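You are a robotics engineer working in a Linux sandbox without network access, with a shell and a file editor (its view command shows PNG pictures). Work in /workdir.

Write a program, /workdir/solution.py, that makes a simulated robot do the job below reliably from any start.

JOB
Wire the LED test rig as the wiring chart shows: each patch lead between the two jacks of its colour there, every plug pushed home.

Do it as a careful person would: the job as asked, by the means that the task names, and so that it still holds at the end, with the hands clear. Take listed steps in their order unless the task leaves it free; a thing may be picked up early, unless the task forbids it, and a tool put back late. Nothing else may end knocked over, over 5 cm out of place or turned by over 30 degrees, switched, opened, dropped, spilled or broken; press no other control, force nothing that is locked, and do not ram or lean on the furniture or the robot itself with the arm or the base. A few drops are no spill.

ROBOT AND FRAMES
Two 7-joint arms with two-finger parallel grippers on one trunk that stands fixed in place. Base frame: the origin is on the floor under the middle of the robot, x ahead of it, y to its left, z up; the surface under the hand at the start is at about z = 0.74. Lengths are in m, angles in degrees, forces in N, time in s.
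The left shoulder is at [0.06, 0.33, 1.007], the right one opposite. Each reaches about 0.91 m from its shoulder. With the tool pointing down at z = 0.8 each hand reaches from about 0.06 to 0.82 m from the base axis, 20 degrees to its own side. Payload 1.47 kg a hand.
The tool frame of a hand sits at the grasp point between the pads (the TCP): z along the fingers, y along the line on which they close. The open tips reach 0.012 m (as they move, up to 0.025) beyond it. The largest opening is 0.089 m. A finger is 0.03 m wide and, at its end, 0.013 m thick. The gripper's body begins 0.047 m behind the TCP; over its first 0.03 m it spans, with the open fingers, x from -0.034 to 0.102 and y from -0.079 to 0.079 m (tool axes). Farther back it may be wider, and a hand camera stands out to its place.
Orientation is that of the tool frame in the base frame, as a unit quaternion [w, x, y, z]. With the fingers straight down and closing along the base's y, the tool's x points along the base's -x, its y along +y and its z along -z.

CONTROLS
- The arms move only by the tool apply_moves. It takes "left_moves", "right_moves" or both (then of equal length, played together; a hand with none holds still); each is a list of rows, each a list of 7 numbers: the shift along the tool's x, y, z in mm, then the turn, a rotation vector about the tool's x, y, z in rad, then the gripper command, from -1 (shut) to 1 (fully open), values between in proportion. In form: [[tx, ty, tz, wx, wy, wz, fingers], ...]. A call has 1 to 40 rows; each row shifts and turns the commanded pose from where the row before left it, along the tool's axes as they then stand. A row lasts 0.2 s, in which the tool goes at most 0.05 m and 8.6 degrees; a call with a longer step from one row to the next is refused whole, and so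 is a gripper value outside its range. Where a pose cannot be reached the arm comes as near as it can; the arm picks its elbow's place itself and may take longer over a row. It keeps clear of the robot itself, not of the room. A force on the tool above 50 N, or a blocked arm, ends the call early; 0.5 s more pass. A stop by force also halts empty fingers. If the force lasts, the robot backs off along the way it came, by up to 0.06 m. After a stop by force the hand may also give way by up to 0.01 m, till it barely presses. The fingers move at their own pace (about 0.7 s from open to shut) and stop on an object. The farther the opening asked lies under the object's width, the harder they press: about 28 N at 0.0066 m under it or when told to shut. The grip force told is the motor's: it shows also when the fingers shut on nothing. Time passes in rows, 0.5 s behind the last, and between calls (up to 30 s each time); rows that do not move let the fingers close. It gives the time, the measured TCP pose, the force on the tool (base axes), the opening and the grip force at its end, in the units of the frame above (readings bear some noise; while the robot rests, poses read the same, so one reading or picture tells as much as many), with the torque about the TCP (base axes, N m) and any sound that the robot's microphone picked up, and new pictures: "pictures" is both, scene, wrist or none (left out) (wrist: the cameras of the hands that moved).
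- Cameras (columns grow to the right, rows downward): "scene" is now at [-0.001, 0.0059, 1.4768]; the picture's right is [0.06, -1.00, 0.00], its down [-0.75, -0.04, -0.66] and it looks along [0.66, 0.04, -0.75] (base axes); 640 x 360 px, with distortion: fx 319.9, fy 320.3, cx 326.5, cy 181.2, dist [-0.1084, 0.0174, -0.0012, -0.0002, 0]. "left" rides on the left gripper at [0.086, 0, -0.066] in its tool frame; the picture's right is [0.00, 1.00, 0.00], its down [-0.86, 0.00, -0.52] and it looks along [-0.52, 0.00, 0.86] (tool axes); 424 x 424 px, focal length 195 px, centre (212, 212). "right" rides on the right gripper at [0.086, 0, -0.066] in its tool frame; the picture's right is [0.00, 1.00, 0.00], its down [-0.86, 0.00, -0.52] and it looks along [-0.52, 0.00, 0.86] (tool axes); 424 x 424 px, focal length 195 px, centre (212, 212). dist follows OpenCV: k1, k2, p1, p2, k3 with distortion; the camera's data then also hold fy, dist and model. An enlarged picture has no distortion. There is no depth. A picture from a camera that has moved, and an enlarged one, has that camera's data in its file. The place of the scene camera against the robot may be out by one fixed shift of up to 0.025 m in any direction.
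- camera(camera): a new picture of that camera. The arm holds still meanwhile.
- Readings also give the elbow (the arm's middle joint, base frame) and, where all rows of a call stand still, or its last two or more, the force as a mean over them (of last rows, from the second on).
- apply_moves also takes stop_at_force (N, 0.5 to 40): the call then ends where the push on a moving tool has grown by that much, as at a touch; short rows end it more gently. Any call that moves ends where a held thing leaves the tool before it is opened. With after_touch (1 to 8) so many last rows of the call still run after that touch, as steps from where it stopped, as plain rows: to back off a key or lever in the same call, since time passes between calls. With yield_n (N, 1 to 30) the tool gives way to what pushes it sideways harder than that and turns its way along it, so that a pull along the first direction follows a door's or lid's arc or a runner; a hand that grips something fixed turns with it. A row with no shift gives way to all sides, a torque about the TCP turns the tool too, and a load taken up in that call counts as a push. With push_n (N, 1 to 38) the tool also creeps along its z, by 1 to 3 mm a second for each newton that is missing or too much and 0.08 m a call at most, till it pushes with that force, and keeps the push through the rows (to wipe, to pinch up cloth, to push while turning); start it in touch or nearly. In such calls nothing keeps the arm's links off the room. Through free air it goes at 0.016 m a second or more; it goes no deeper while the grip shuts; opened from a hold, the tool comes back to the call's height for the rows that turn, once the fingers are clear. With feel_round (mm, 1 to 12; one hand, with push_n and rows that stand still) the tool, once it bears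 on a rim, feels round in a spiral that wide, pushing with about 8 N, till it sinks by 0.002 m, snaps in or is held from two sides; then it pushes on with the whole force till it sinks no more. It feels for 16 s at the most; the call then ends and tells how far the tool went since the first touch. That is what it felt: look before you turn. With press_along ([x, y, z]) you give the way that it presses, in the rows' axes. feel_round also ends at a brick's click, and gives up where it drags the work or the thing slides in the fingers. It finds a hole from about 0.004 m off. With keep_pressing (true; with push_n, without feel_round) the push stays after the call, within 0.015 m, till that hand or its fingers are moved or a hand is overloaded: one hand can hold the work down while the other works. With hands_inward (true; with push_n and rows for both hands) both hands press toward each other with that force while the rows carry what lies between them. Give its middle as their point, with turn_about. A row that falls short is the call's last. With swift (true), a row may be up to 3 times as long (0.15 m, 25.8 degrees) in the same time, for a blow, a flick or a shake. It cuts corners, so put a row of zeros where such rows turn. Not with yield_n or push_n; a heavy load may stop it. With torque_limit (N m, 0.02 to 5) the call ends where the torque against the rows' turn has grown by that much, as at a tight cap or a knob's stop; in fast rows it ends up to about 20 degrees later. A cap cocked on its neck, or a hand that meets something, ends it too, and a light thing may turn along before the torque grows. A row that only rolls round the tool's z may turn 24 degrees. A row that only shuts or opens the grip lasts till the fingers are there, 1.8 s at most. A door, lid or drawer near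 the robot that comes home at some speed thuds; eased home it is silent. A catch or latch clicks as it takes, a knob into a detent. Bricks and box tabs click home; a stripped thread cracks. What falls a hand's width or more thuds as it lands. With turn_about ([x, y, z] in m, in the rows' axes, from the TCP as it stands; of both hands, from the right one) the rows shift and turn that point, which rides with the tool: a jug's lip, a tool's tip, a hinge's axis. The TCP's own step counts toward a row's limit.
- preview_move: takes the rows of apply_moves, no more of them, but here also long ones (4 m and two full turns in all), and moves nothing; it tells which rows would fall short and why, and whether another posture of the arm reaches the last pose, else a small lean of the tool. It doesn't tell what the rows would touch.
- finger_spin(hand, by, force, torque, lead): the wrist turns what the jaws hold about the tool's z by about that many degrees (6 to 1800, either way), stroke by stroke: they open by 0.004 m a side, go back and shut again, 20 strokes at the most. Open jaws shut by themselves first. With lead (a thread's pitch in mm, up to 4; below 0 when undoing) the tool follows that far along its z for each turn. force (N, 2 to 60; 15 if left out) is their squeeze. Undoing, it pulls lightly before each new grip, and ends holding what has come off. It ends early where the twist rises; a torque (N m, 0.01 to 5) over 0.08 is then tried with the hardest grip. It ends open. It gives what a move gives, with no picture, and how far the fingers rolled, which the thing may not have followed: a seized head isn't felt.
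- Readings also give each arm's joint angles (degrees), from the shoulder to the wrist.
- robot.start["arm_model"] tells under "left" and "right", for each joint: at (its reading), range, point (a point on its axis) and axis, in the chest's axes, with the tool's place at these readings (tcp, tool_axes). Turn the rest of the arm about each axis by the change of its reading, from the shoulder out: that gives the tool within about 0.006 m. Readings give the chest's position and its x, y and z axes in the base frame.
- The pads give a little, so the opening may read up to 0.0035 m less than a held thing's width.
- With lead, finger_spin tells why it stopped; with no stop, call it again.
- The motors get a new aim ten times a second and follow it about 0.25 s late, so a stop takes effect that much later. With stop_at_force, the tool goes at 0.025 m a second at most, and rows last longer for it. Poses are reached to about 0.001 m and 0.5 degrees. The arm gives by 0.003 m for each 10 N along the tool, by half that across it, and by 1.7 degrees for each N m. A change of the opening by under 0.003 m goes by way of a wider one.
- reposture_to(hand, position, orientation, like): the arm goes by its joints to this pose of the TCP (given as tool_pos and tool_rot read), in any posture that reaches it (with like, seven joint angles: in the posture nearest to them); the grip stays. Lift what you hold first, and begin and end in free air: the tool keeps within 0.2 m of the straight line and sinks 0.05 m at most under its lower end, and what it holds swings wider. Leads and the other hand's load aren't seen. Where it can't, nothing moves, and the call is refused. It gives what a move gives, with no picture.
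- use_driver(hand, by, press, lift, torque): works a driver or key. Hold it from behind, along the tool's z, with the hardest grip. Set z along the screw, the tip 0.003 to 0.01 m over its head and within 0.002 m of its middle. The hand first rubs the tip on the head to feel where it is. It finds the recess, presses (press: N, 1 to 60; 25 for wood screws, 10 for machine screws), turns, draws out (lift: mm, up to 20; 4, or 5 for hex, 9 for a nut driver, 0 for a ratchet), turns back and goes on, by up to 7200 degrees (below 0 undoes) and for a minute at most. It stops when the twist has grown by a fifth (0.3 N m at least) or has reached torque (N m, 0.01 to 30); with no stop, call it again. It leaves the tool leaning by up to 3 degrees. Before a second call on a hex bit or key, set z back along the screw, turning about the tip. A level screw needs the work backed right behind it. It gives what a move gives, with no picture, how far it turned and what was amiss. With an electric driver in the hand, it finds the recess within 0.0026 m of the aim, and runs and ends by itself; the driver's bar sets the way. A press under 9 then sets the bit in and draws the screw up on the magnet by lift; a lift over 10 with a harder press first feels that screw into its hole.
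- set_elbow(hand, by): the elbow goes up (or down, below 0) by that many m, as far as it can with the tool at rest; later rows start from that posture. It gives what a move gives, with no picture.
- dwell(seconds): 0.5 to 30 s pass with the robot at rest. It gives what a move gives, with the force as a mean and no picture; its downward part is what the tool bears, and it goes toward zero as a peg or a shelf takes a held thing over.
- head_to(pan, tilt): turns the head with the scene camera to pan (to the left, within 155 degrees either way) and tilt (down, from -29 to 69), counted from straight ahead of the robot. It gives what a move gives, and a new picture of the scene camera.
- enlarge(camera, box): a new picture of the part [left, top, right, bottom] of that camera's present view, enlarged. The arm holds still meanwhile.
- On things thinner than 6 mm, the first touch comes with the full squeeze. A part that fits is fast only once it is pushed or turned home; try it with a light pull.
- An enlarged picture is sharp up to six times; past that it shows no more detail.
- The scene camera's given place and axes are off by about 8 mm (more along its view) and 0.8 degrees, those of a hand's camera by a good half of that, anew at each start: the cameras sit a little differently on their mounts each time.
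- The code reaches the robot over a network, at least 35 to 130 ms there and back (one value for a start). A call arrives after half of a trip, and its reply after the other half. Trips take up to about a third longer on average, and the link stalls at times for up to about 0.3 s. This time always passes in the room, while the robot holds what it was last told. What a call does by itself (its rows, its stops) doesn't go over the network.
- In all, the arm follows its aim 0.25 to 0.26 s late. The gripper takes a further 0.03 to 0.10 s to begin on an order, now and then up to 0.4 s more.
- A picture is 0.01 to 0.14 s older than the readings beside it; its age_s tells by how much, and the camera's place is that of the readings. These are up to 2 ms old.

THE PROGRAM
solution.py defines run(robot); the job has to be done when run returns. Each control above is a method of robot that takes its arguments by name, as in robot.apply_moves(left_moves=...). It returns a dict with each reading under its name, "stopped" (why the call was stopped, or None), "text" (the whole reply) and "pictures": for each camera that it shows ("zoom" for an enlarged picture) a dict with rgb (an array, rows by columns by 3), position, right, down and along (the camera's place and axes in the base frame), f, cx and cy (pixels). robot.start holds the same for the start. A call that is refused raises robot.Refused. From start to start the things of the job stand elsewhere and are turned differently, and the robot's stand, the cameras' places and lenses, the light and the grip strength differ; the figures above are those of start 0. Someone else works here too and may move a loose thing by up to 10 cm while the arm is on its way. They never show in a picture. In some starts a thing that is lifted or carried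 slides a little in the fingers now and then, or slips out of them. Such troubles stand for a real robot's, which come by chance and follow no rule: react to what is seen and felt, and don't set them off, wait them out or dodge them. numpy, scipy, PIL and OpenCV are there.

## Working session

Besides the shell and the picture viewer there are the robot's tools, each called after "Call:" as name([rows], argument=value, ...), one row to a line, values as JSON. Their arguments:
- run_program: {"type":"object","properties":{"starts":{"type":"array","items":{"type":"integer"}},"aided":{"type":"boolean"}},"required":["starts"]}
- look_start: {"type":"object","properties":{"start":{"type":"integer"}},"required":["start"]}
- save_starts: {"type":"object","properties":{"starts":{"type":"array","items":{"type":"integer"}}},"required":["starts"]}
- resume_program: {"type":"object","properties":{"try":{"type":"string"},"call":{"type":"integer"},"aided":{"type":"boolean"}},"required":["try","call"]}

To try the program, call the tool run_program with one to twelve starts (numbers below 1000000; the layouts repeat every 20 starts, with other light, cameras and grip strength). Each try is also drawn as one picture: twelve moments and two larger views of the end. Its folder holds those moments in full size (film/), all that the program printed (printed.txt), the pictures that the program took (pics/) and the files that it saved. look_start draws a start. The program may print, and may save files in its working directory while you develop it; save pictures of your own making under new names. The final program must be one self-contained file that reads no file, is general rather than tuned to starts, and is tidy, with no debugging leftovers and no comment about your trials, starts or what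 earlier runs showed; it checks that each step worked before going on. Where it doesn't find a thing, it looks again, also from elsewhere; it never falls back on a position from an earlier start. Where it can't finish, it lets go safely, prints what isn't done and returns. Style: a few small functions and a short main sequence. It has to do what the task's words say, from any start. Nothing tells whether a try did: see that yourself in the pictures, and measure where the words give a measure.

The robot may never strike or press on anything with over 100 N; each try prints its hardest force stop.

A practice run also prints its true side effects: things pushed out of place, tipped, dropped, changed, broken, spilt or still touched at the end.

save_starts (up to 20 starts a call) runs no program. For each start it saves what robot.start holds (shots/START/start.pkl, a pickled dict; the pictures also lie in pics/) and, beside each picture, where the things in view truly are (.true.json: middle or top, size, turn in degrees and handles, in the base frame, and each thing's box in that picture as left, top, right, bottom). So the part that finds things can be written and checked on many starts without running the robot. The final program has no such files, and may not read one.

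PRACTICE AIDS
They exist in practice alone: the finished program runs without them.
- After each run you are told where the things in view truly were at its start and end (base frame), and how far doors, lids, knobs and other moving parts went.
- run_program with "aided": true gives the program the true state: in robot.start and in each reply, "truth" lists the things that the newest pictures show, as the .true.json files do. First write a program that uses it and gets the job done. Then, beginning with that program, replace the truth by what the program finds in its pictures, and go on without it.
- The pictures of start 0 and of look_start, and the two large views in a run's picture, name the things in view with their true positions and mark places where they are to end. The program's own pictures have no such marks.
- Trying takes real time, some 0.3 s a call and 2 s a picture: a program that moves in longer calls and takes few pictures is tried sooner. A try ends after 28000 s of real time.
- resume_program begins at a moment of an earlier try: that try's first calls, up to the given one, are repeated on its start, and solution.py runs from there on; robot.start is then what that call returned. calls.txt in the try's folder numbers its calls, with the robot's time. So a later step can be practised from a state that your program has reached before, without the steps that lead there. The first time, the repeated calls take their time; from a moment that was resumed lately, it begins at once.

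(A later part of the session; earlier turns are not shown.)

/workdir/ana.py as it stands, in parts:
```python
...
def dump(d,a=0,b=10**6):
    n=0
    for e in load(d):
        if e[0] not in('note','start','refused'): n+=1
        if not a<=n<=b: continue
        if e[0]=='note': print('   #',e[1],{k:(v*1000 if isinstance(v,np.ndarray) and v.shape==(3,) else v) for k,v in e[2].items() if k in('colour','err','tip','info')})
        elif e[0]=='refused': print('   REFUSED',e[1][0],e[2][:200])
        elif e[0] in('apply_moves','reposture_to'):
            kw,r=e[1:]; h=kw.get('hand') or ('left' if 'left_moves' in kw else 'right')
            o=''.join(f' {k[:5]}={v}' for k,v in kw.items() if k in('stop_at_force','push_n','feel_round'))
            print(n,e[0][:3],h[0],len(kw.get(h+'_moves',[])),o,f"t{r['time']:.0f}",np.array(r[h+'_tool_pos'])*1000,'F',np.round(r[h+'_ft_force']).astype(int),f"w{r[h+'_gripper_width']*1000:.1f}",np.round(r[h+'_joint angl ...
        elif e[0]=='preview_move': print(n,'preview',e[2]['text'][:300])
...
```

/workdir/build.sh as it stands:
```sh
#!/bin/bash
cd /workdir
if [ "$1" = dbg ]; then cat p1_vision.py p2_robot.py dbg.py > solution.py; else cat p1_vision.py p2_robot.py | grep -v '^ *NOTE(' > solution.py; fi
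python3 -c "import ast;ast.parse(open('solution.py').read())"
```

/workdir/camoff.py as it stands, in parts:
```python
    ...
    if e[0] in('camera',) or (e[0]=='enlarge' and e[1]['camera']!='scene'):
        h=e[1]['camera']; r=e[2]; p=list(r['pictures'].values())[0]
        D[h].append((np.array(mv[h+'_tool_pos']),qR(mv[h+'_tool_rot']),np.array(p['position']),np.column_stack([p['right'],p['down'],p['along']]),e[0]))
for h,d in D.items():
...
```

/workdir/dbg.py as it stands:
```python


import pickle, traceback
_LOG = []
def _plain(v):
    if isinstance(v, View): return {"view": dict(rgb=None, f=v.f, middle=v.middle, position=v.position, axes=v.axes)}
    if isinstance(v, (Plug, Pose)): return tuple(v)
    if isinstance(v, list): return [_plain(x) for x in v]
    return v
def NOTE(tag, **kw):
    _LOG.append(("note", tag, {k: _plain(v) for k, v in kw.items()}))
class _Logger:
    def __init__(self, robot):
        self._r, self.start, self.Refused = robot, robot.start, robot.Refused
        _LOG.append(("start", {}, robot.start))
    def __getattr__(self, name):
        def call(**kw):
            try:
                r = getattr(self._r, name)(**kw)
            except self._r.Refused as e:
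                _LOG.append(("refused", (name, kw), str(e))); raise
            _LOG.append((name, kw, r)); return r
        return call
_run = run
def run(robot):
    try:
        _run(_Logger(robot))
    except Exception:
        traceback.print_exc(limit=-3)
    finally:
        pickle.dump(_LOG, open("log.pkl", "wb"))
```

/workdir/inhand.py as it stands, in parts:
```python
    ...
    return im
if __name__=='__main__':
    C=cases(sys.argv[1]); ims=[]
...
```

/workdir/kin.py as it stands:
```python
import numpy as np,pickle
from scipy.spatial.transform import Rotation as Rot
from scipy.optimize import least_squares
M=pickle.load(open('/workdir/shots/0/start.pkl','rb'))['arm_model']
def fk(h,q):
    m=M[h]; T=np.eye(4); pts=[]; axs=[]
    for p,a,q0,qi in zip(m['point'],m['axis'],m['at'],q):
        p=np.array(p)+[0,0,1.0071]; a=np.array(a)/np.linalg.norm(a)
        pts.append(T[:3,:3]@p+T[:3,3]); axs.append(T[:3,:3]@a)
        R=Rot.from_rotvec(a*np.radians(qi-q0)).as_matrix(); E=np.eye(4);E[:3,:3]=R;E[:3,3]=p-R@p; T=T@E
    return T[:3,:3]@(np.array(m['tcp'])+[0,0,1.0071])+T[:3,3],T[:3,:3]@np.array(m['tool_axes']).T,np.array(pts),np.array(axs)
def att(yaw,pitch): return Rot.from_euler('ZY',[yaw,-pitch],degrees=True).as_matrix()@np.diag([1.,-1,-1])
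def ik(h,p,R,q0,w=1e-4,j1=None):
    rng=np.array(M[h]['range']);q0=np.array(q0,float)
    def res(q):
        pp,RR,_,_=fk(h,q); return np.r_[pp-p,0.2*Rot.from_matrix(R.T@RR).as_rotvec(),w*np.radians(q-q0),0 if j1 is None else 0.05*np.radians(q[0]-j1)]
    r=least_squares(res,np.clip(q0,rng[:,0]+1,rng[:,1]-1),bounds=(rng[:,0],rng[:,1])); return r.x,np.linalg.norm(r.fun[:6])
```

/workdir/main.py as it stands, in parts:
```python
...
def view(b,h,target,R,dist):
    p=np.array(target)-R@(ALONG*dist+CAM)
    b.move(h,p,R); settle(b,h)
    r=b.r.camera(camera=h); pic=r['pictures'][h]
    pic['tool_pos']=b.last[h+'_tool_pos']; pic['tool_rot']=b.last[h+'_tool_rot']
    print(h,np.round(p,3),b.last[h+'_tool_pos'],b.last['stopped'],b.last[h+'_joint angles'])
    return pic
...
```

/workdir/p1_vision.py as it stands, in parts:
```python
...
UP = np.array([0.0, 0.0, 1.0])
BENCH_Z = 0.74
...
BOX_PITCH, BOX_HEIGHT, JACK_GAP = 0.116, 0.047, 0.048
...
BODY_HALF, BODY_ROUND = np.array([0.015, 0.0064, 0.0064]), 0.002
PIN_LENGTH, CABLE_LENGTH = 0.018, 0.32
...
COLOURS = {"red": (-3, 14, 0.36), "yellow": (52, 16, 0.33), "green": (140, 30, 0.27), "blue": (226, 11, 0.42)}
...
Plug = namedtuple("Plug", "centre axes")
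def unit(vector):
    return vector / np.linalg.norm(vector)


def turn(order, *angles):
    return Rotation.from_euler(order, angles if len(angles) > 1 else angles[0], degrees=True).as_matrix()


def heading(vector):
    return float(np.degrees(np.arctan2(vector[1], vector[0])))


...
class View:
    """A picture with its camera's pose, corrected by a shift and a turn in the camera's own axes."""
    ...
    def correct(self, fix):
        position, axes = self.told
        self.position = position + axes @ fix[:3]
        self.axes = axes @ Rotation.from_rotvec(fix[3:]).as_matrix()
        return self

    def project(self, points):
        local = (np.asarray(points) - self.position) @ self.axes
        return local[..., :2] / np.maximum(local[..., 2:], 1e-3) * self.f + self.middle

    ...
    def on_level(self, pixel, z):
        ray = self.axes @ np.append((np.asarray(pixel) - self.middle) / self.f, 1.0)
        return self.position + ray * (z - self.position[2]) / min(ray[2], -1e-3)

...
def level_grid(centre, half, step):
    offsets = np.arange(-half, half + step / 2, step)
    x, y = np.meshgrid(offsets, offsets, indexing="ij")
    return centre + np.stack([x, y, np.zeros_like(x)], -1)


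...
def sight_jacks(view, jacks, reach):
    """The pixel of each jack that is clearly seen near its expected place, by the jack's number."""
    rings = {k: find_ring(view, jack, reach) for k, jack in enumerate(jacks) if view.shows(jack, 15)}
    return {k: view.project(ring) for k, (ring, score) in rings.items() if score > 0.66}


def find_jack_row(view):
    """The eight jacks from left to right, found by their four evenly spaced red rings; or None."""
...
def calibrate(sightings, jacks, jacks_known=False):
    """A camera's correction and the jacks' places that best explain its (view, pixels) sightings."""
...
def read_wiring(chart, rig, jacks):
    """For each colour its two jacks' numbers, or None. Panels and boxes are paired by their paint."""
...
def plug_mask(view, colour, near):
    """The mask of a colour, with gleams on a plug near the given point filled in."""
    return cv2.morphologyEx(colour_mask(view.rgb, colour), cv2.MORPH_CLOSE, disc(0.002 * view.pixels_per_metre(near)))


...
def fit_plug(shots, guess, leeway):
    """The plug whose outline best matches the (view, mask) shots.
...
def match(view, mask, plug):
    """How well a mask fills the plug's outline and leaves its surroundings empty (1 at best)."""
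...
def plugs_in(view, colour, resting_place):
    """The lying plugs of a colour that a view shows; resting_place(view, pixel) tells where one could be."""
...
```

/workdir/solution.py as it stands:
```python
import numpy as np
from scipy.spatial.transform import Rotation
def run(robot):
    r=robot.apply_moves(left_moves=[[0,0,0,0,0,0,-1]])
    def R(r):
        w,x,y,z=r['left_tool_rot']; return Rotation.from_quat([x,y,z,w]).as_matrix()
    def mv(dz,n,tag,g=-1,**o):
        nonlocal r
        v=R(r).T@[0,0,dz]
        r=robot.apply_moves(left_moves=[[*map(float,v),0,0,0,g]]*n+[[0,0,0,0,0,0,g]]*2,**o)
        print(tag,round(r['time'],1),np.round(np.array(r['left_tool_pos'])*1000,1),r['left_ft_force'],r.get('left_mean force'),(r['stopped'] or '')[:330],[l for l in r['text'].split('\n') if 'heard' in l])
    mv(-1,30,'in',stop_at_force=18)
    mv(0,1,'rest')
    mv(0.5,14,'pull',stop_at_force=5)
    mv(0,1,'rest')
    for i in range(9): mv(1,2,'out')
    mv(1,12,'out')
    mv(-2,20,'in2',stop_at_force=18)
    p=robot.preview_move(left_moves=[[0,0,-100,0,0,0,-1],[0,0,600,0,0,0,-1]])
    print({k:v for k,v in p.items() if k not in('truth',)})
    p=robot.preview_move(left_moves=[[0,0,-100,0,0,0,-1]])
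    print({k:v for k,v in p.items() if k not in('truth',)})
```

```bash
cd /workdir && cp p2_robot.py p2_old.py
cat > p2_robot.py <<'EOF'


# ---------------------------------------------------------------- the robot

LEAN = 25.0
FINGER_CORNER = np.array([0.015, 0.0, 0.025])
FULL_OPENING, PLUG_OPENING = 0.089, 0.022
PARK_JOINTS = [0, -25, 0, 135, 0, 70, -100]

# A hand's pose: at yaw 0 and pitch 0 the fingers point down with the camera ahead; pitch raises them forward.
Pose = namedtuple("Pose", "position yaw pitch")


class Setback(Exception):
    """A step did not work out."""


def attitude(yaw, pitch):
    return turn("ZY", yaw, -pitch) @ np.diag([1.0, -1.0, -1.0])


def raised(pose, height):
    return pose._replace(position=pose.position + height * UP)


class Rig:
    """The row of jacks, with axes toward the back, the left and up."""

    def __init__(self, jacks):
        self.jacks, self.centre = jacks, jacks.mean(0)
        self.yaw = heading(jacks[0] - jacks[-1]) - 90
        self.axes = turn("z", self.yaw)

    def local(self, points):
        return (points - self.centre) @ self.axes

    def point(self, offsets):
        return self.centre + np.asarray(offsets) @ self.axes.T

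    def region(self, back, left, up):
        return self.point(list(itertools.product(back, left, up)))

    def resting_place(self, view, pixel):
        """Where a plug seen at this pixel would lie: on a box, on the bench, or None if far from the rig."""
        on_box = view.on_level(pixel, self.centre[2] + BODY_HALF[2])
        back, left, _ = self.local(on_box)
        if -0.02 < back < 0.09 and abs(left) < 2 * BOX_PITCH:
            return on_box
        on_bench = view.on_level(pixel, self.centre[2] - BOX_HEIGHT + BODY_HALF[2])
        back, left, _ = self.local(on_bench)
        return on_bench if -0.4 < back < 0.09 and abs(left) < 0.36 else None


def zoom(robot, camera, whole, points):
    """An enlarged picture of the given points; whole is the camera's present view."""
    pixels = whole.project(points)
    size = np.array(robot.start["pictures"][camera]["rgb"].shape[1::-1])
    low, high = np.clip(pixels.min(0), 0, size - 40), np.clip(pixels.max(0), 0, size)
    box = [int(v) for v in (*low, *np.maximum(high, low + 40))]
    return robot.enlarge(camera=camera, box=box)["pictures"]["zoom"]


class Head:
    def __init__(self, robot):
        self.robot, self.fix, self.whole = robot, np.zeros(6), None

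    def face(self, pan, tilt):
        self.whole = View(self.robot.head_to(pan=pan, tilt=tilt)["pictures"]["scene"], self.fix)

    def look(self, points):
        return View(zoom(self.robot, "scene", self.whole.correct(self.fix), points), self.fix)


class Hand:
    def __init__(self, robot, name):
        self.robot, self.name, self.side = robot, name, 1 if name == "left" else -1
        self.reply, self.opening, self.fix = robot.start, FULL_OPENING, np.zeros(6)
        self.lens = View(robot.start["pictures"][name])
        self.mount = self.axes.T @ (self.lens.position - self.position), self.axes.T @ self.lens.axes

    @property
    def position(self):
        return np.array(self.reply[self.name + "_tool_pos"])

    @property
    def axes(self):
        w, x, y, z = self.reply[self.name + "_tool_rot"]
        return Rotation.from_quat([x, y, z, w]).as_matrix()

    @property
    def pose(self):
        yaw = self.wrap(heading(self.axes[:, 1]) + 90)
        forward, _, up = turn("z", -yaw) @ self.axes[:, 2]
        return Pose(self.position, yaw, float(np.degrees(np.arctan2(forward, -up))))

    @property
    def holding(self):
        return self.opening == 0 and 0.010 < self.reply[self.name + "_gripper_width"] < 0.015

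    def wrap(self, yaw):
        """The yaw counted the way round that this wrist can turn."""
        least = -180 - 30 * self.side
        return (yaw - least) % 360 + least

    def rows(self, goals, step, swing=7.5):
        """The rows that lead from the measured pose through the goals."""
        rows, start, position, axes = [], self.pose, self.position, self.axes
        for goal in goals:
            sweep = np.hypot(goal.yaw - start.yaw, goal.pitch - start.pitch)
            count = int(max(np.linalg.norm(goal.position - start.position) / step, sweep / swing)) + 1
            for share in np.arange(1, count + 1) / count:
                there = Pose(*(a + share * (b - a) for a, b in zip(start, goal)))
                spin = Rotation.from_matrix(axes.T @ attitude(there.yaw, there.pitch)).as_rotvec()
                spin *= min(1.0, np.radians(swing + 1) / (np.linalg.norm(spin) + 1e-9))
                rows.append([*(1000 * axes.T @ (there.position - position)), *spin])
                position, axes = there.position, axes @ Rotation.from_rotvec(spin).as_matrix()
            start = goal
        return rows

    def moves(self, rows):
        fingers = 2 * self.opening / FULL_OPENING - 1
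        return {self.name + "_moves": [[float(v) for v in row] + [fingers] for row in rows]}

    def reaches(self, *goals):
        return "fall short" not in self.robot.preview_move(**self.moves(self.rows(goals, 0.3, 25)))["text"]

    def play(self, rows, **options):
        """Run the rows; tell whether they ran to their end."""
        for first in range(0, len(rows), 40):
            self.reply = self.robot.apply_moves(**self.moves(rows[first:first + 40]), **options)
            if self.reply["stopped"]:
                return False
        return True

    def glide(self, *goals, step=0.035, **options):
        return self.play(self.rows(goals, step) + [[0] * 6] * 2, **options)

    def go(self, *goals, within=0.01, **options):
        """Move through the goals and make sure of having arrived."""
        for _ in range(3):
            if not self.glide(*goals, **options):
                raise Setback(f"the {self.name} hand was stopped on its way")
            goals = goals[-1:]
            if np.linalg.norm(self.position - goals[0].position) < within:
                return
        if np.linalg.norm(self.position - goals[0].position) > max(within, 0.002):
            raise Setback(f"the {self.name} hand did not get where it was sent")

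    def grip(self, opening):
        self.opening = opening
        self.play([[0] * 6] * 3)

    def park(self):
        """Go up and aside, out of the head camera's view, into a known posture."""
        home, here = Pose(np.array([0.38, 0.42 * self.side, 1.02]), -90.0 * self.side, 0.0), self.pose
        if here.position[2] < 0.96:
            self.glide(raised(here, 0.96 - here.position[2]), home)
        x, y, z, w = Rotation.from_matrix(attitude(home.yaw, home.pitch)).as_quat()
        try:
            self.reply = self.robot.reposture_to(hand=self.name, position=home.position.tolist(),
                                                 orientation=[w, x, y, z], like=PARK_JOINTS)
        except self.robot.Refused:
            self.glide(home)

    def aimed_at(self, target, distance, yaw, pitch):
        """The pose in which the hand's camera looks straight at a target from a distance."""
        offset, axes = self.mount
        return Pose(target - attitude(yaw, pitch) @ (offset + distance * axes[:, 2]), yaw, pitch)

    def look(self, centre=None, reach=0.04):
        """The hand camera's whole view, or an enlarged one round a point, placed by the tool's reading."""
        offset, axes = self.mount
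        self.lens.told = self.position + self.axes @ offset, self.axes @ axes
        self.lens.correct(self.fix)
        if centre is None:
            picture = self.robot.camera(camera=self.name)["pictures"][self.name]
        else:
            corners = centre + reach * np.array([[-1, -1, 0], [1, 1, 0]]) @ self.lens.axes.T
            picture = zoom(self.robot, self.name, self.lens, corners)
        return View(dict(picture, position=self.lens.told[0]), self.fix)


# ---------------------------------------------------------------- getting to know the rig

def survey(head):
    """Find the rig and read its chart with the head camera."""
    for pan, tilt in ((-3, 48), (-20, 48), (15, 48), (-3, 38), (-3, 58)):
        head.face(pan, tilt)
        ahead = head.whole.on_level(head.whole.middle, BENCH_Z)
        jacks = find_jack_row(head.look(level_grid(ahead, 0.2, 0.4).reshape(-1, 3) + [[0, -0.2, 0], [0, 0.2, 0]] * 2))
        if jacks is None:
            continue
        rig = Rig(jacks)
        head.face(heading(rig.centre), tilt)
        close = head.look(rig.region((-0.03, 0.09), (-0.26, 0.26), (0,)))
        seen = sight_jacks(close, jacks, 0.01)
        wiring = read_wiring(head.look(rig.region((0.12, 0.26), (-0.3, 0.3), (0.02, 0.24))), close, jacks)
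        if len(seen) >= 6 and wiring:
            return rig, wiring, (close, seen)
    raise Setback("the rig and its chart were not found")


def learn_rig(hand, rough):
    """Look at the jacks from several sides; this fixes both their places and the camera's seat."""
    sightings = []
    views = ((-135, 20, 0.1), (-90, 25, 0.1), (-80, -15, 0.12), (-45, 40, 0.08), (0, 60, 0.08), (-15, 50, 0.0))
    for yaw, pitch, along in views:
        target = rough.point((-0.05 if yaw < -60 else 0, along * hand.side, 0))
        hand.glide(hand.aimed_at(target, 0.24, rough.yaw + yaw * hand.side, pitch))
        view = hand.look()
        sightings.append((view, sight_jacks(view, rough.jacks, 0.02)))
    hand.fix, jacks, miss = calibrate([s for s in sightings if s[1]], rough.jacks)
    hand.park()
    NOTE("learned", info=(hand.name, np.round(hand.fix * 1000, 1), np.round(jacks.mean(0) * 1000, 1), round(miss, 2), [len(s[1]) for s in sightings]), fix=hand.fix, jacks=jacks)
    return Rig(jacks)


# ---------------------------------------------------------------- one plug

def grasp_pose(plug, hand):
    pin = plug.axes[:, 0]
    yaw = hand.wrap(heading(-pin))
    corner = plug.centre - pin * (BODY_HALF[0] - 0.0005) - UP * (BODY_HALF[2] - 0.0015)
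    return Pose(corner - attitude(yaw, -LEAN) @ FINGER_CORNER, yaw, -LEAN)


def in_hand(plug, position, axes):
    """A plug's pose in the tool's axes, once the fingers have centred it."""
    centre, pin = axes.T @ (plug.centre - position) * (1, 0, 1), unit(axes.T @ plug.axes[:, 0] * (1, 0, 1))
    return Plug(centre, np.column_stack([pin, (0, 1, 0), np.cross(pin, (0, 1, 0))]))


def examine(hand, rig, colour, plug):
    """Find a lying plug exactly, by a look from above and one from the pose before the grasp."""
    for _ in range(3):
        over = hand.aimed_at(plug.centre, 0.2, grasp_pose(plug, hand).yaw, 10)
        hand.go(raised(over, 0.04), over)
        top = hand.look(plug.centre, 0.08)
        seen = plugs_in(top, colour, rig.resting_place)
        if not seen:
            break
        plug = min(seen, key=lambda p: np.linalg.norm(p.centre - plug.centre))
        hand.go(raised(grasp_pose(plug, hand), 0.06))
        shots = [(view, plug_mask(view, colour, plug.centre)) for view in (top, hand.look(plug.centre))]
        plug = fit_plug(shots, plug, (0.01, 0.01, 0.01, 30, 1, 20))
        NOTE("examined", colour=colour, plug=plug, views=[s[0] for s in shots], info=[round(match(view, mask, plug), 2) for view, mask in shots])
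        if min(match(view, mask, plug) for view, mask in shots) > 0.6:
            return plug
    raise Setback(f"the {colour} plug was not where it had been seen")


def pick(hand, colour, plug):
    """Take a plug by its body; return its pose in the tool's axes."""
    grasp = grasp_pose(plug, hand)
    hand.go(raised(grasp, 0.018), within=0.0008)
    hand.glide(grasp, step=0.004, stop_at_force=5)
    NOTE("down", err=hand.position - grasp.position)
    hand.grip(0.0)
    if not hand.holding:
        raise Setback(f"the fingers did not close on the {colour} plug")
    return in_hand(plug, hand.position, hand.axes)


def check_hold(hand, colour, held):
    """Where the plug now sits between the fingers."""
    if not hand.holding:
        raise Setback(f"the {colour} plug slipped out of the fingers")
    plug = Plug(hand.position + hand.axes @ held.centre, hand.axes @ held.axes)
    view = hand.look(plug.centre, 0.03)
    NOTE("hold", held=held, view=view)
    plug = fit_plug([(view, plug_mask(view, colour, plug.centre))], plug, (0.002, 0.0005, 0.003, 1, 4, 1))
    return in_hand(plug, hand.position, hand.axes)


def upright(held, tip, yaw):
    """The hand's pose in which the held plug stands upright with its pin's tip at the given point."""
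    pin = held.axes[:, 0]
    pitch = float(np.degrees(np.arctan2(-pin[0], pin[2])))
    return Pose(tip - attitude(yaw, pitch) @ (held.centre + pin * (BODY_HALF[0] + PIN_LENGTH)), yaw, pitch)


def plugging_yaw(hand, rig, jack):
    return rig.yaw + float(np.clip(heading(jack - (0.06, 0.33 * hand.side, 0)) * 0.4, -15, 15))


def plug_in(hand, rig, colour, held, jack):
    yaw, here = plugging_yaw(hand, rig, jack), hand.pose
    check_hold(hand, colour, held)
    hand.go(here._replace(position=here.position + attitude(here.yaw, 0)[:, 0] * 0.015 + 0.05 * UP), step=0.02)
    check_hold(hand, colour, held)
    hand.go(upright(held, jack + rig.axes @ (-0.07, 0, 0.02), yaw), step=0.02)
    check_hold(hand, colour, held)
    for attempt in range(3):
        hand.go(upright(held, jack + rig.axes @ (-0.03, 0, 0.007), yaw), upright(held, jack + 0.007 * UP, yaw), step=0.015, within=0.0006)
        fitted = check_hold(hand, colour, held)
        hand.glide(upright(held, jack - 0.029 * UP, yaw), step=0.0015, stop_at_force=16)
        NOTE("entered", tip=hand.position + hand.axes @ (held.centre + held.axes[:, 0] * 0.033) - jack)
        if "snap" in hand.reply["text"]:
            return
        hand.play([[0] * 6] * 3, push_n=16, feel_round=6, press_along=(hand.axes.T @ -UP).tolist())
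        NOTE("felt", tip=hand.position + hand.axes @ (held.centre + held.axes[:, 0] * 0.033) - jack)
        if "snap" in hand.reply["text"]:
            return
        hand.glide(raised(hand.pose, 0.03), step=0.005)
        held = check_hold(hand, colour, held)
    raise Setback(f"the {colour} plug would not go home")


def let_go(hand):
    hand.grip(PLUG_OPENING)
    here = hand.pose
    hand.glide(here._replace(position=here.position - 0.07 * hand.axes[:, 2]), step=0.02)
    hand.park()


def loose_plugs(head, rig, home):
    view = head.look(rig.region((-0.3, 0.1), (-0.3, 0.3), (-BOX_HEIGHT,)))
    NOTE("scan", view=view, home=sorted(home))
    found = {colour: plugs_in(view, colour, rig.resting_place) for colour in COLOURS}
    return {colour: [p for p in plugs if p.centre[2] < rig.centre[2] - 0.02 and abs(rig.local(p.centre)[1]) < 0.32 and rig.local(p.centre)[0] < -0.03] for colour, plugs in found.items()}


def next_job(rig, wiring, home, loose):
    """The colour, plug and jack to do next: the rest of a half-plugged lead, else the lead nearest the rig."""
    free = {colour: [n for n in sorted(pair) if n not in home] for colour, pair in wiring.items()}
    ready = [colour for colour in free if free[colour] and len(loose[colour]) == len(free[colour])]
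    if not ready:
        raise Setback("no loose plug was seen")
    colour = min(ready, key=lambda c: (len(free[c]), -np.mean([rig.local(p.centre)[0] for p in loose[c]])))
    plugs = sorted(loose[colour], key=lambda p: -p.centre[1])
    first = min(range(len(plugs)), key=lambda i: np.linalg.norm(rig.jacks[free[colour][i]] - plugs[i - 1].centre))
    return colour, plugs[first], free[colour][first]


def choose_hand(hands, rig, plug, jack):
    for hand in sorted(hands, key=lambda h: -h.side * (plug.axes[1, 0] + 3 * plug.centre[1])):
        grasp = grasp_pose(plug, hand)
        held = in_hand(plug, grasp.position, attitude(grasp.yaw, grasp.pitch))
        yaw = plugging_yaw(hand, rig, jack)
        if hand.reaches(grasp, upright(held, jack + rig.axes @ (-0.07, 0, 0.02), yaw), upright(held, jack - PIN_LENGTH * UP, yaw)):
            return hand
    raise Setback("no hand can do it")


def run(robot):
    head, hands = Head(robot), [Hand(robot, "left"), Hand(robot, "right")]
    for hand in hands:
        hand.opening = PLUG_OPENING
        hand.park()
    rig, wiring, sighting = survey(head)
    rigs = []
    for hand in hands:
        rig = learn_rig(hand, rig)
        rigs.append(rig)
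    rig = Rig((rigs[0].jacks + rigs[1].jacks) / 2)
    head.fix = calibrate([sighting], rig.jacks, jacks_known=True)[0]
    home, setbacks = set(), 0
    while len(home) < 8 and setbacks < 5:
        hand = None
        try:
            colour, plug, number = next_job(rig, wiring, home, loose_plugs(head, rig, home))
            NOTE("job", colour=colour, plug=plug, number=number, info=(colour, number))
            hand = choose_hand(hands, rig, plug, rig.jacks[number])
            held = pick(hand, colour, examine(hand, rig, colour, plug))
            plug_in(hand, rig, colour, held, rig.jacks[number])
            home.add(number)
        except Setback as setback:
            print(setback)
            NOTE("setback", info=str(setback))
            setbacks += 1
        if hand:
            let_go(hand)
    NOTE("end", view=head.look(rig.region((-0.2, 0.1), (-0.27, 0.27), (-BOX_HEIGHT, 0.05))), home=sorted(home))
    print(len(home))
EOF
./build.sh dbg
```

```text
(no output)
```

Call:
run_program(starts=[2,7,19], aided=true)

```text
start 2: the program ran to its end; ended at 415 s after 220 calls; force stops 0; side effects: none; picture: runs/009_start2/film.png
truly, at the start (base frame, m): red patch lead middle [0.483, -0.125, 0.743]; red banana plug middle [0.482, 0.067, 0.746], turned -81.0 degrees; red banana plug middle [0.483, -0.318, 0.746], turned -79.0 degrees; yellow patch lead middle [0.39, -0.144, 0.743]; yellow banana plug middle [0.383, 0.048, 0.746], turned -104.0 degrees; yellow banana plug middle [0.397, -0.336, 0.746], turned -77.0 degrees; green patch lead middle [0.536, -0.125, 0.743]; green banana plug middle [0.528, 0.068, 0.746], turned -74.0 degrees; green banana plug middle [0.543, -0.317, 0.746], turned -71.0 degrees; blue patch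 lead middle [0.44, -0.103, 0.743]; blue banana plug middle [0.426, 0.09, 0.746], turned -105.0 degrees; blue banana plug middle [0.453, -0.295, 0.746], turned -73.0 degrees; heat sink middle [0.495, 0.18, 0.791], turned -90.0 degrees; smoothing capacitor middle [0.415, 0.176, 0.765], turned -90.0 degrees; fuse carrier middle [0.495, 0.233, 0.765], turned -90.0 degrees; smoothing capacitor middle [0.415, 0.23, 0.765], turned -90.0 degrees
truly, at the end (base frame, m): red patch lead middle [0.59, -0.059, 0.78]; red banana plug middle [0.472, 0.074, 0.747], turned -72.0 degrees; red banana plug middle [0.604, -0.189, 0.796], turned -66.0 degrees; yellow patch lead middle [0.39, -0.144, 0.743]; yellow banana plug middle [0.383, 0.048, 0.746], turned -104.0 degrees; yellow banana plug middle [0.397, -0.336, 0.746], turned -77.0 degrees; green patch lead middle [0.587, -0.167, 0.781]; green banana plug middle [0.618, 0.003, 0.795], turned -147.0 degrees; green banana plug middle [0.541, -0.346, 0.747], turned -92.0 degrees; blue patch lead middle [0.589, 0.023, 0.821]; blue banana plug middle [0.501, 0.153, 0.804], turned 97.0 degrees; blue banana plug middle [0.596, -0.101, 0.795], turned -169.0 degrees; yellow duster middle [0.348, -0.541, 0.761]; cube relay middle [0.495, 0.284, 0.78], turned -90.0 degrees; supply chassis middle [0.48, 0.475, 0.774], turned -90.0 degrees; square rectifier middle [0.415, 0.284, 0.755], turned -90.0 degrees
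the fingers did not close on the green plug
the green plug would not go home
the right hand was stopped on its way
the fingers did not close on the blue plug
the blue plug would not go home
1

start 7: the program ran to its end; ended at 394 s after 219 calls; force stops 0; side effects: none; picture: runs/009_start7/film.png
truly, at the start (base frame, m): red patch lead middle [0.585, 0.013, 0.743]; red banana plug middle [0.58, 0.205, 0.746], turned -79.0 degrees; red banana plug middle [0.59, -0.18, 0.746], turned -78.0 degrees; yellow patch lead middle [0.504, 0.014, 0.743]; yellow banana plug middle [0.505, 0.206, 0.746], turned -107.0 degrees; yellow banana plug middle [0.503, -0.179, 0.746], turned -80.0 degrees; green patch lead middle [0.635, 0.041, 0.743]; green banana plug middle [0.629, 0.234, 0.746], turned -75.0 degrees; green banana plug middle [0.64, -0.151, 0.746], turned -71.0 degrees; blue patch lead middle [0.548, 0.001, 0.743]; blue banana plug middle [0.547, 0.194, 0.746], turned -108.0 degrees; blue banana plug middle [0.549, -0.191, 0.746], turned -76.0 degrees; smoothing capacitor middle [0.515, 0.326, 0.765], turned -90.0 degrees; heat sink middle [0.595, 0.33, 0.791], turned -90.0 degrees; smoothing capacitor middle [0.515, 0.38, 0.765], turned -90.0 degrees; fuse carrier middle [0.595, 0.383, 0.765], turned -90.0 degrees
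truly, at the end (base frame, m): red patch lead middle [0.726, 0.098, 0.87]; red banana plug middle [0.696, 0.213, 0.795], turned -4.0 degrees; red banana plug middle [0.696, -0.019, 0.795], turned -169.0 degrees; yellow patch lead middle [0.689, -0.144, 0.82]; yellow banana plug middle [0.696, -0.067, 0.795], turned -12.0 degrees; yellow banana plug middle [0.696, -0.135, 0.795], turned -173.0 degrees; green patch lead middle [0.707, -0.043, 0.859]; green banana plug middle [0.696, 0.097, 0.795], turned -8.0 degrees; green banana plug middle [0.696, -0.183, 0.795], turned -173.0 degrees; blue patch lead middle [0.743, 0.114, 0.874]; blue banana plug middle [0.696, 0.165, 0.795], turned -6.0 degrees; blue banana plug middle [0.696, 0.049, 0.795], turned -167.0 degrees; yellow duster middle [0.448, -0.391, 0.761]; smoothing capacitor middle [0.515, 0.38, 0.765], turned -90.0 degrees; square rectifier middle [0.515, 0.434, 0.755], turned -90.0 degrees; smoothing capacitor middle [0.515, 0.326, 0.765], turned -90.0 degrees
8

start 19: the program ran to its end; ended at 377 s after 219 calls; force stops 0; side effects: none; picture: runs/009_start19/film.png
truly, at the start (base frame, m): red patch lead middle [0.482, 0.037, 0.743]; red banana plug middle [0.476, 0.23, 0.746], turned -79.0 degrees; red banana plug middle [0.488, -0.155, 0.746], turned -77.0 degrees; yellow patch lead middle [0.382, 0.044, 0.743]; yellow banana plug middle [0.376, 0.237, 0.746], turned -105.0 degrees; yellow banana plug middle [0.387, -0.148, 0.746], turned -78.0 degrees; green patch lead middle [0.529, 0.005, 0.743]; green banana plug middle [0.529, 0.198, 0.746], turned -77.0 degrees; green banana plug middle [0.528, -0.187, 0.746], turned -73.0 degrees; blue patch lead middle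 [0.434, -0.001, 0.743]; blue banana plug middle [0.428, 0.191, 0.746], turned -107.0 degrees; blue banana plug middle [0.439, -0.194, 0.746], turned -75.0 degrees; heat sink middle [0.495, 0.33, 0.791], turned -90.0 degrees; smoothing capacitor middle [0.415, 0.326, 0.765], turned -90.0 degrees; smoothing capacitor middle [0.415, 0.38, 0.765], turned -90.0 degrees; fuse carrier middle [0.495, 0.383, 0.765], turned -90.0 degrees
truly, at the end (base frame, m): red patch lead middle [0.632, 0.103, 0.86]; red banana plug middle [0.596, 0.213, 0.795], turned -5.0 degrees; red banana plug middle [0.596, -0.019, 0.795], turned -167.0 degrees; yellow patch lead middle [0.589, -0.145, 0.821]; yellow banana plug middle [0.596, -0.067, 0.795], turned -15.0 degrees; yellow banana plug middle [0.596, -0.135, 0.795], turned -172.0 degrees; green patch lead middle [0.609, -0.043, 0.857]; green banana plug middle [0.596, 0.097, 0.795], turned -9.0 degrees; green banana plug middle [0.596, -0.183, 0.795], turned -174.0 degrees; blue patch lead middle [0.638, 0.123, 0.858]; blue banana plug middle [0.596, 0.165, 0.795], turned -7.0 degrees; blue banana plug middle [0.596, 0.049, 0.795], turned -166.0 degrees; smoothing capacitor middle [0.415, 0.38, 0.765], turned -90.0 degrees; yellow duster middle [0.349, -0.391, 0.761]; cube relay middle [0.495, 0.434, 0.78], turned -90.0 degrees; square rectifier middle [0.415, 0.434, 0.755], turned -90.0 degrees
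8
```

```bash
cd /workdir && cat > ana.py <<'EOF'
import pickle,sys,numpy as np,cv2,re
from kin import fk
np.set_printoptions(precision=1,suppress=True,linewidth=220)
def load(d): return pickle.load(open(d+'/log.pkl','rb'))
def extra(r): return [l for l in r['text'].split('\n') if not l.startswith(('left_','right_','time','chest','head','left joints','right joints','hardest','stops so'))]
def lowest(h,q):
    p,R,P,A=fk(h,q); return P[5]
def short(x):
    x=re.sub(r'the force on the tool changed by as much as was asked.*','touch',x); x=re.sub(r' \((left|right) hand\)','',x)
    return x.replace('stopped in row','STOP')[:130]
def dump(d,a=0,b=10**6,brief=False):
    n=0
    for e in load(d):
        if e[0] not in('note','start','refused'): n+=1
        if not a<=n<=b: continue
        if e[0]=='note':
            if brief and e[1] in('hold','scan'): continue
            print('   #',n,e[1],*[(v*1000 if isinstance(v,np.ndarray) and v.shape==(3,) else v) for k,v in e[2].items() if k in('err','tip','info')])
        elif e[0]=='refused': print('   REFUSED',e[1][0],e[2][:200])
        elif e[0] in('apply_moves','reposture_to'):
            kw,r=e[1:]; h=kw.get('hand') or ('left' if 'left_moves' in kw else 'right')
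            if brief and not extra(r): continue
            o=''.join(f' {k[:5]}={v}' for k,v in kw.items() if k in('stop_at_force','push_n','feel_round'))
            print(n,e[0][:3],h[0],len(kw.get(h+'_moves',[])),o,f"t{r['time']:.0f}",np.round(np.array(r[h+'_tool_pos'])*1000).astype(int),'F',np.round(r[h+'_ft_force']).astype(int),f"w{r[h+'_gripper_width']*1000:.1f}",*([] if brief else [np.round(r[h+'_joint angles']).astype(int),'wz%.0f'%(1000*lowest(h,r[h+'_joint angles'])[2])]),*[short(x) for x in extra(r)])
        elif e[0]=='preview_move' and 'short' in e[2]['text']: print(n,'preview',e[2]['text'][:300])
if __name__=='__main__':
    a=sys.argv[2:]; brief='b' in a
    dump(sys.argv[1],*[int(x) for x in a if x!='b'],brief=brief)
EOF
python3 ana.py runs/009_start2 b; sed -i "s/^src=.*/src=open('\/workdir\/p1_vision.py').read()+open('\/workdir\/p2_robot.py').read()/" inhand.py; python3 inhand.py runs/009_start2
```

```text
20 app l 20  t32 [ 409  264 1005] F [0 0 1] w21.3 left hand out of reach, approached as far as the arm can: row 14 (row 14: joint 6, 7 at its end (1 is at the shoulder); short by 0
   # 21 learned ('left', array([-10.6,   5.1,  21.7,  13.2,  35.8,  13.5]), array([ 595.2, -131. ,  769.5]), 0.82, [1, 2, 1, 8, 7, 8])
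34 app r 18  t58 [ 431 -315  999] F [ 0 -1  0] w21.5 right hand out of reach, approached as far as the arm can: row 11 (row 11: joint 6, 7 at its end (1 is at the shoulder); short by 
   # 35 learned ('right', array([ 2.3,  5.1, -1.3,  2. , -4.8, -2.7]), array([ 596.1, -134.6,  787.3]), 0.15, [6, 5, 5, 7, 6, 7])
   # 36 job ('green', 2)
   # 41 examined [0.9, 0.56]
   # 45 examined [0.9, 0.67]
48 app l 7  stop_=5 t79 [536  59 782] F [0 1 2] w21.3 STOP 3: touch
   # 48 down [ 0.7  0.1 16.3]
   # 49 setback the fingers did not close on the green plug
   # 54 job ('green', 2)
   # 59 examined [0.92, 0.63]
63 app l 7  stop_=5 t102 [534  58 773] F [0 0 1] w22.0 STOP 5: touch
   # 63 down [-0.5 -0.4  7.8]
74 app l 27  stop_=16 t118 [566 -43 822] F [0 0 2] w13.3 STOP 15: touch
   # 74 entered [ 1.3 -0.8 -0.7]
75 app l 3  push_=16 feel_=6 t124 [569 -45 811] F [ 0 -1  1] w12.6 the left tool went since the first touch: [0.0031, -0.0021, -0.0103] STOP 3: it sank and bears again, or is held from two sides; the commanded pose is now the measured one
   # 75 felt [  4.6  -3.5 -11.1]
81 app l 26  stop_=16 t133 [561 -41 819] F [-2  1  3] w12.6 STOP 12: touch
   # 81 entered [-1.   0.5  1.7]
82 app l 3  push_=16 feel_=6 t145 [565 -46 808] F [1 0 2] w12.6 the left tool went since the first touch: [0.0044, -0.0039, -0.0105] STOP 3: it sank and bears again, or is held from two sides; the commanded pose is now the measured one
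   # 82 felt [ 6.2 -3.9 -6. ]
89 app l 26  stop_=16 t156 [564 -41 821] F [0 0 0] w12.6 STOP 13: touch
   # 89 entered [1.7 1.1 1.5]
90 app l 3  push_=16 feel_=6 t172 [567 -46 810] F [1 0 1] w12.6 the left tool went since the first touch: [0.0034, -0.0053, -0.011] STOP 3: it sank and bears again, or is held from two sides; the commanded pose is now the measured one
   # 90 felt [ 7.5 -3.9 -7.4]
   # 92 setback the green plug would not go home
   # 97 job ('red', 4)
   # 102 examined [0.97, 0.95]
   # 106 down [ 1.   1.8 -0.1]
117 app r 26  stop_=16 t213 [ 571 -169  831] F [1 0 1] w12.9 STOP 8: touch
   # 117 entered [-0.  -0.   6.6]
118 app r 3  push_=16 feel_=6 t218 [ 563 -170  818] F [0 0 0] w12.9 the right tool went since the first touch: [-0.0068, -0.0005, -0.0128] STOP 3: it sank and bears again, or is held from two sides; the commanded pose is now the measured one
   # 118 felt [-7.5 -0.8 -6.5]
125 app r 27  stop_=16 t227 [ 575 -169  827] F [0 0 1] w12.9 STOP 6: touch
   # 125 entered [0.3 0.  7.6]
126 app r 3  push_=16 feel_=6 t231 [ 566 -169  815] F [ 0 -1  1] w12.9 the right tool went since the first touch: [-0.0083, -0.0002, -0.0117] STOP 3: it sank and bears again, or is held from two sides; the commanded pose is now the measured one
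   # 126 felt [-8.2  0.2 -4. ]
129 app r 7  t236 [ 580 -168  824] F [-1 -1  1] w12.9 the right wrist leant on something, up to 27 N
130 app r 3  t237 [ 580 -167  825] F [ 1 -1  0] w12.9 the right wrist leant on something, up to 43 N STOP 2: the arm was blocked (hand on something outside); the commanded pose is now the measured one
   # 130 setback the right hand was stopped on its way
131 app r 3  t238 [ 580 -167  825] F [0 0 0] w22.1 the right wrist leant on something, up to 7 N
132 app r 6  t240 [ 511 -176  836] F [0 0 1] w22.1 the right forearm leant on something, up to 5 N
   # 135 job ('blue', 3)
   # 140 examined [0.96, 0.96]
144 app r 7  stop_=5 t260 [ 452 -275  769] F [0 0 1] w22.1 STOP 7: touch
   # 144 down [ 0.7  0.3 -0.6]
155 app r 27  stop_=16 t278 [ 573 -104  814] F [ 1 -2  1] w13.2 heard: snap STOP 18: touch
   # 155 entered [ 0.8 -2.2 -8.7]
   # 160 job ('blue', 1)
   # 165 examined [0.95, 0.58]
   # 169 examined [0.85, 0.62]
172 app l 7  stop_=5 t304 [424 109 782] F [1 0 0] w22.0 STOP 3: touch
   # 172 down [ 1.   0.6 13.8]
   # 173 setback the fingers did not close on the blue plug
   # 178 job ('blue', 1)
   # 183 examined [0.96, 0.62]
186 app l 7  stop_=5 t326 [422 108 769] F [0 1 1] w22.1 STOP 5: touch
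   # 186 down [ 1.  -1.   6.5]
197 app l 27  stop_=16 t341 [569  22 821] F [ 0 -1  2] w12.6 STOP 14: touch
   # 197 entered [ 1.4 -1.5 -0.9]
198 app l 3  push_=16 feel_=6 t348 [572  21 810] F [0 0 1] w12.6 the left tool went since the first touch: [0.0034, -0.0009, -0.0108] STOP 3: it sank and bears again, or is held from two sides; the commanded pose is now the measured one
   # 198 felt [  6.2  -3.6 -10.7]
205 app l 27  stop_=16 t360 [570  21 809] F [0 0 2] w12.6 STOP 20: touch
   # 205 entered [ 4.8 -3.2 -7.3]
206 app l 3  push_=16 feel_=6 t375 [567  21 806] F [ 1 -1  0] w12.6 the left tool went since the first touch: [-0.0027, 0.0002, -0.0023] STOP 3: it sank and bears again, or is held from two sides; the commanded pose is now the measured one
   # 206 felt [ 6.2 -3.3 -5.8]
212 app l 26  stop_=16 t385 [567  22 808] F [ 1  0 -2] w12.6 STOP 16: touch
   # 212 entered [ 3.3 -2.7 -3. ]
213 app l 3  push_=16 feel_=6 t399 [564  22 804] F [1 1 1] w12.6 the left tool went since the first touch: [-0.0027, 0.0, -0.0036] STOP 3: it sank and bears again, or is held from two sides; the commanded pose is now the measured one
   # 213 felt [ 5.1 -3.1 -1.8]
   # 215 setback the blue plug would not go home
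   # 220 end
hold green left (424, 424, 3) [ 8.1 -0.2 -9.7] 90 90
hold green left (424, 424, 3) [ 8.6 -0.5 -8.7] 89 90
hold green left (424, 424, 3) [ 8.9  0.3 -9.2] 1 0
hold green left (424, 424, 3) [  8.5  -0.3 -10.2] 1 0
hold green left (424, 424, 3) [ 7.9  0.1 -9.3] 0 1
hold green left (424, 424, 3) [ 6.1  0.1 -9.6] 4 0
hold green left (424, 424, 3) [ 5.7 -0.4 -9.9] 7 5
hold green left (424, 424, 3) [  5.1  -0.6 -10.9] 1 0
hold green left (424, 424, 3) [  4.8   0.2 -10.5] 3 3
hold red right (424, 424, 3) [ 0.7  0.3 -1.1] 90 90
hold red right (424, 424, 3) [ 0.8  0.1 -0.6] 90 90
hold red right (424, 424, 3) [ 0.8 -0.4  0.1] 0 0
hold red right (424, 424, 3) [-2.   0.4 -6.7] 24 0
hold red right (424, 424, 3) [-2.3  0.6 -6.9] 24 1
hold red right (424, 424, 3) [-2.8 -0.2 -4.2] 30 0
hold red right (424, 424, 3) [-2.3 -0.4 -4.5] 30 0
hold blue right (424, 424, 3) [ 0.6 -0.5 -1.8] 90 90
hold blue right (424, 424, 3) [ 1.8  0.6 -1.1] 90 90
hold blue right (424, 424, 3) [ 1.3  0.4 -1.5] 1 0
hold blue right (424, 424, 3) [ 1.6  0.2 -1.8] 1 0
hold blue left (424, 424, 3) [  8.2   0.  -12.8] 89 90
hold blue left (424, 424, 3) [  8.   -0.5 -12.4] 89 90
hold blue left (424, 424, 3) [  8.1   0.1 -12. ] 0 0
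hold blue left (424, 424, 3) [  8.1   0.6 -12.2] 0 0
hold blue left (424, 424, 3) [  7.7   0.4 -11.4] 3 2
hold blue left (424, 424, 3) [  6.1  -0.2 -11.6] 7 0
hold blue left (424, 424, 3) [  6.2   0.4 -11.1] 15 8
hold blue left (424, 424, 3) [  4.6   0.3 -10.3] 12 0
hold blue left (424, 424, 3) [  4.6  -0.1 -11.1] 22 10
```

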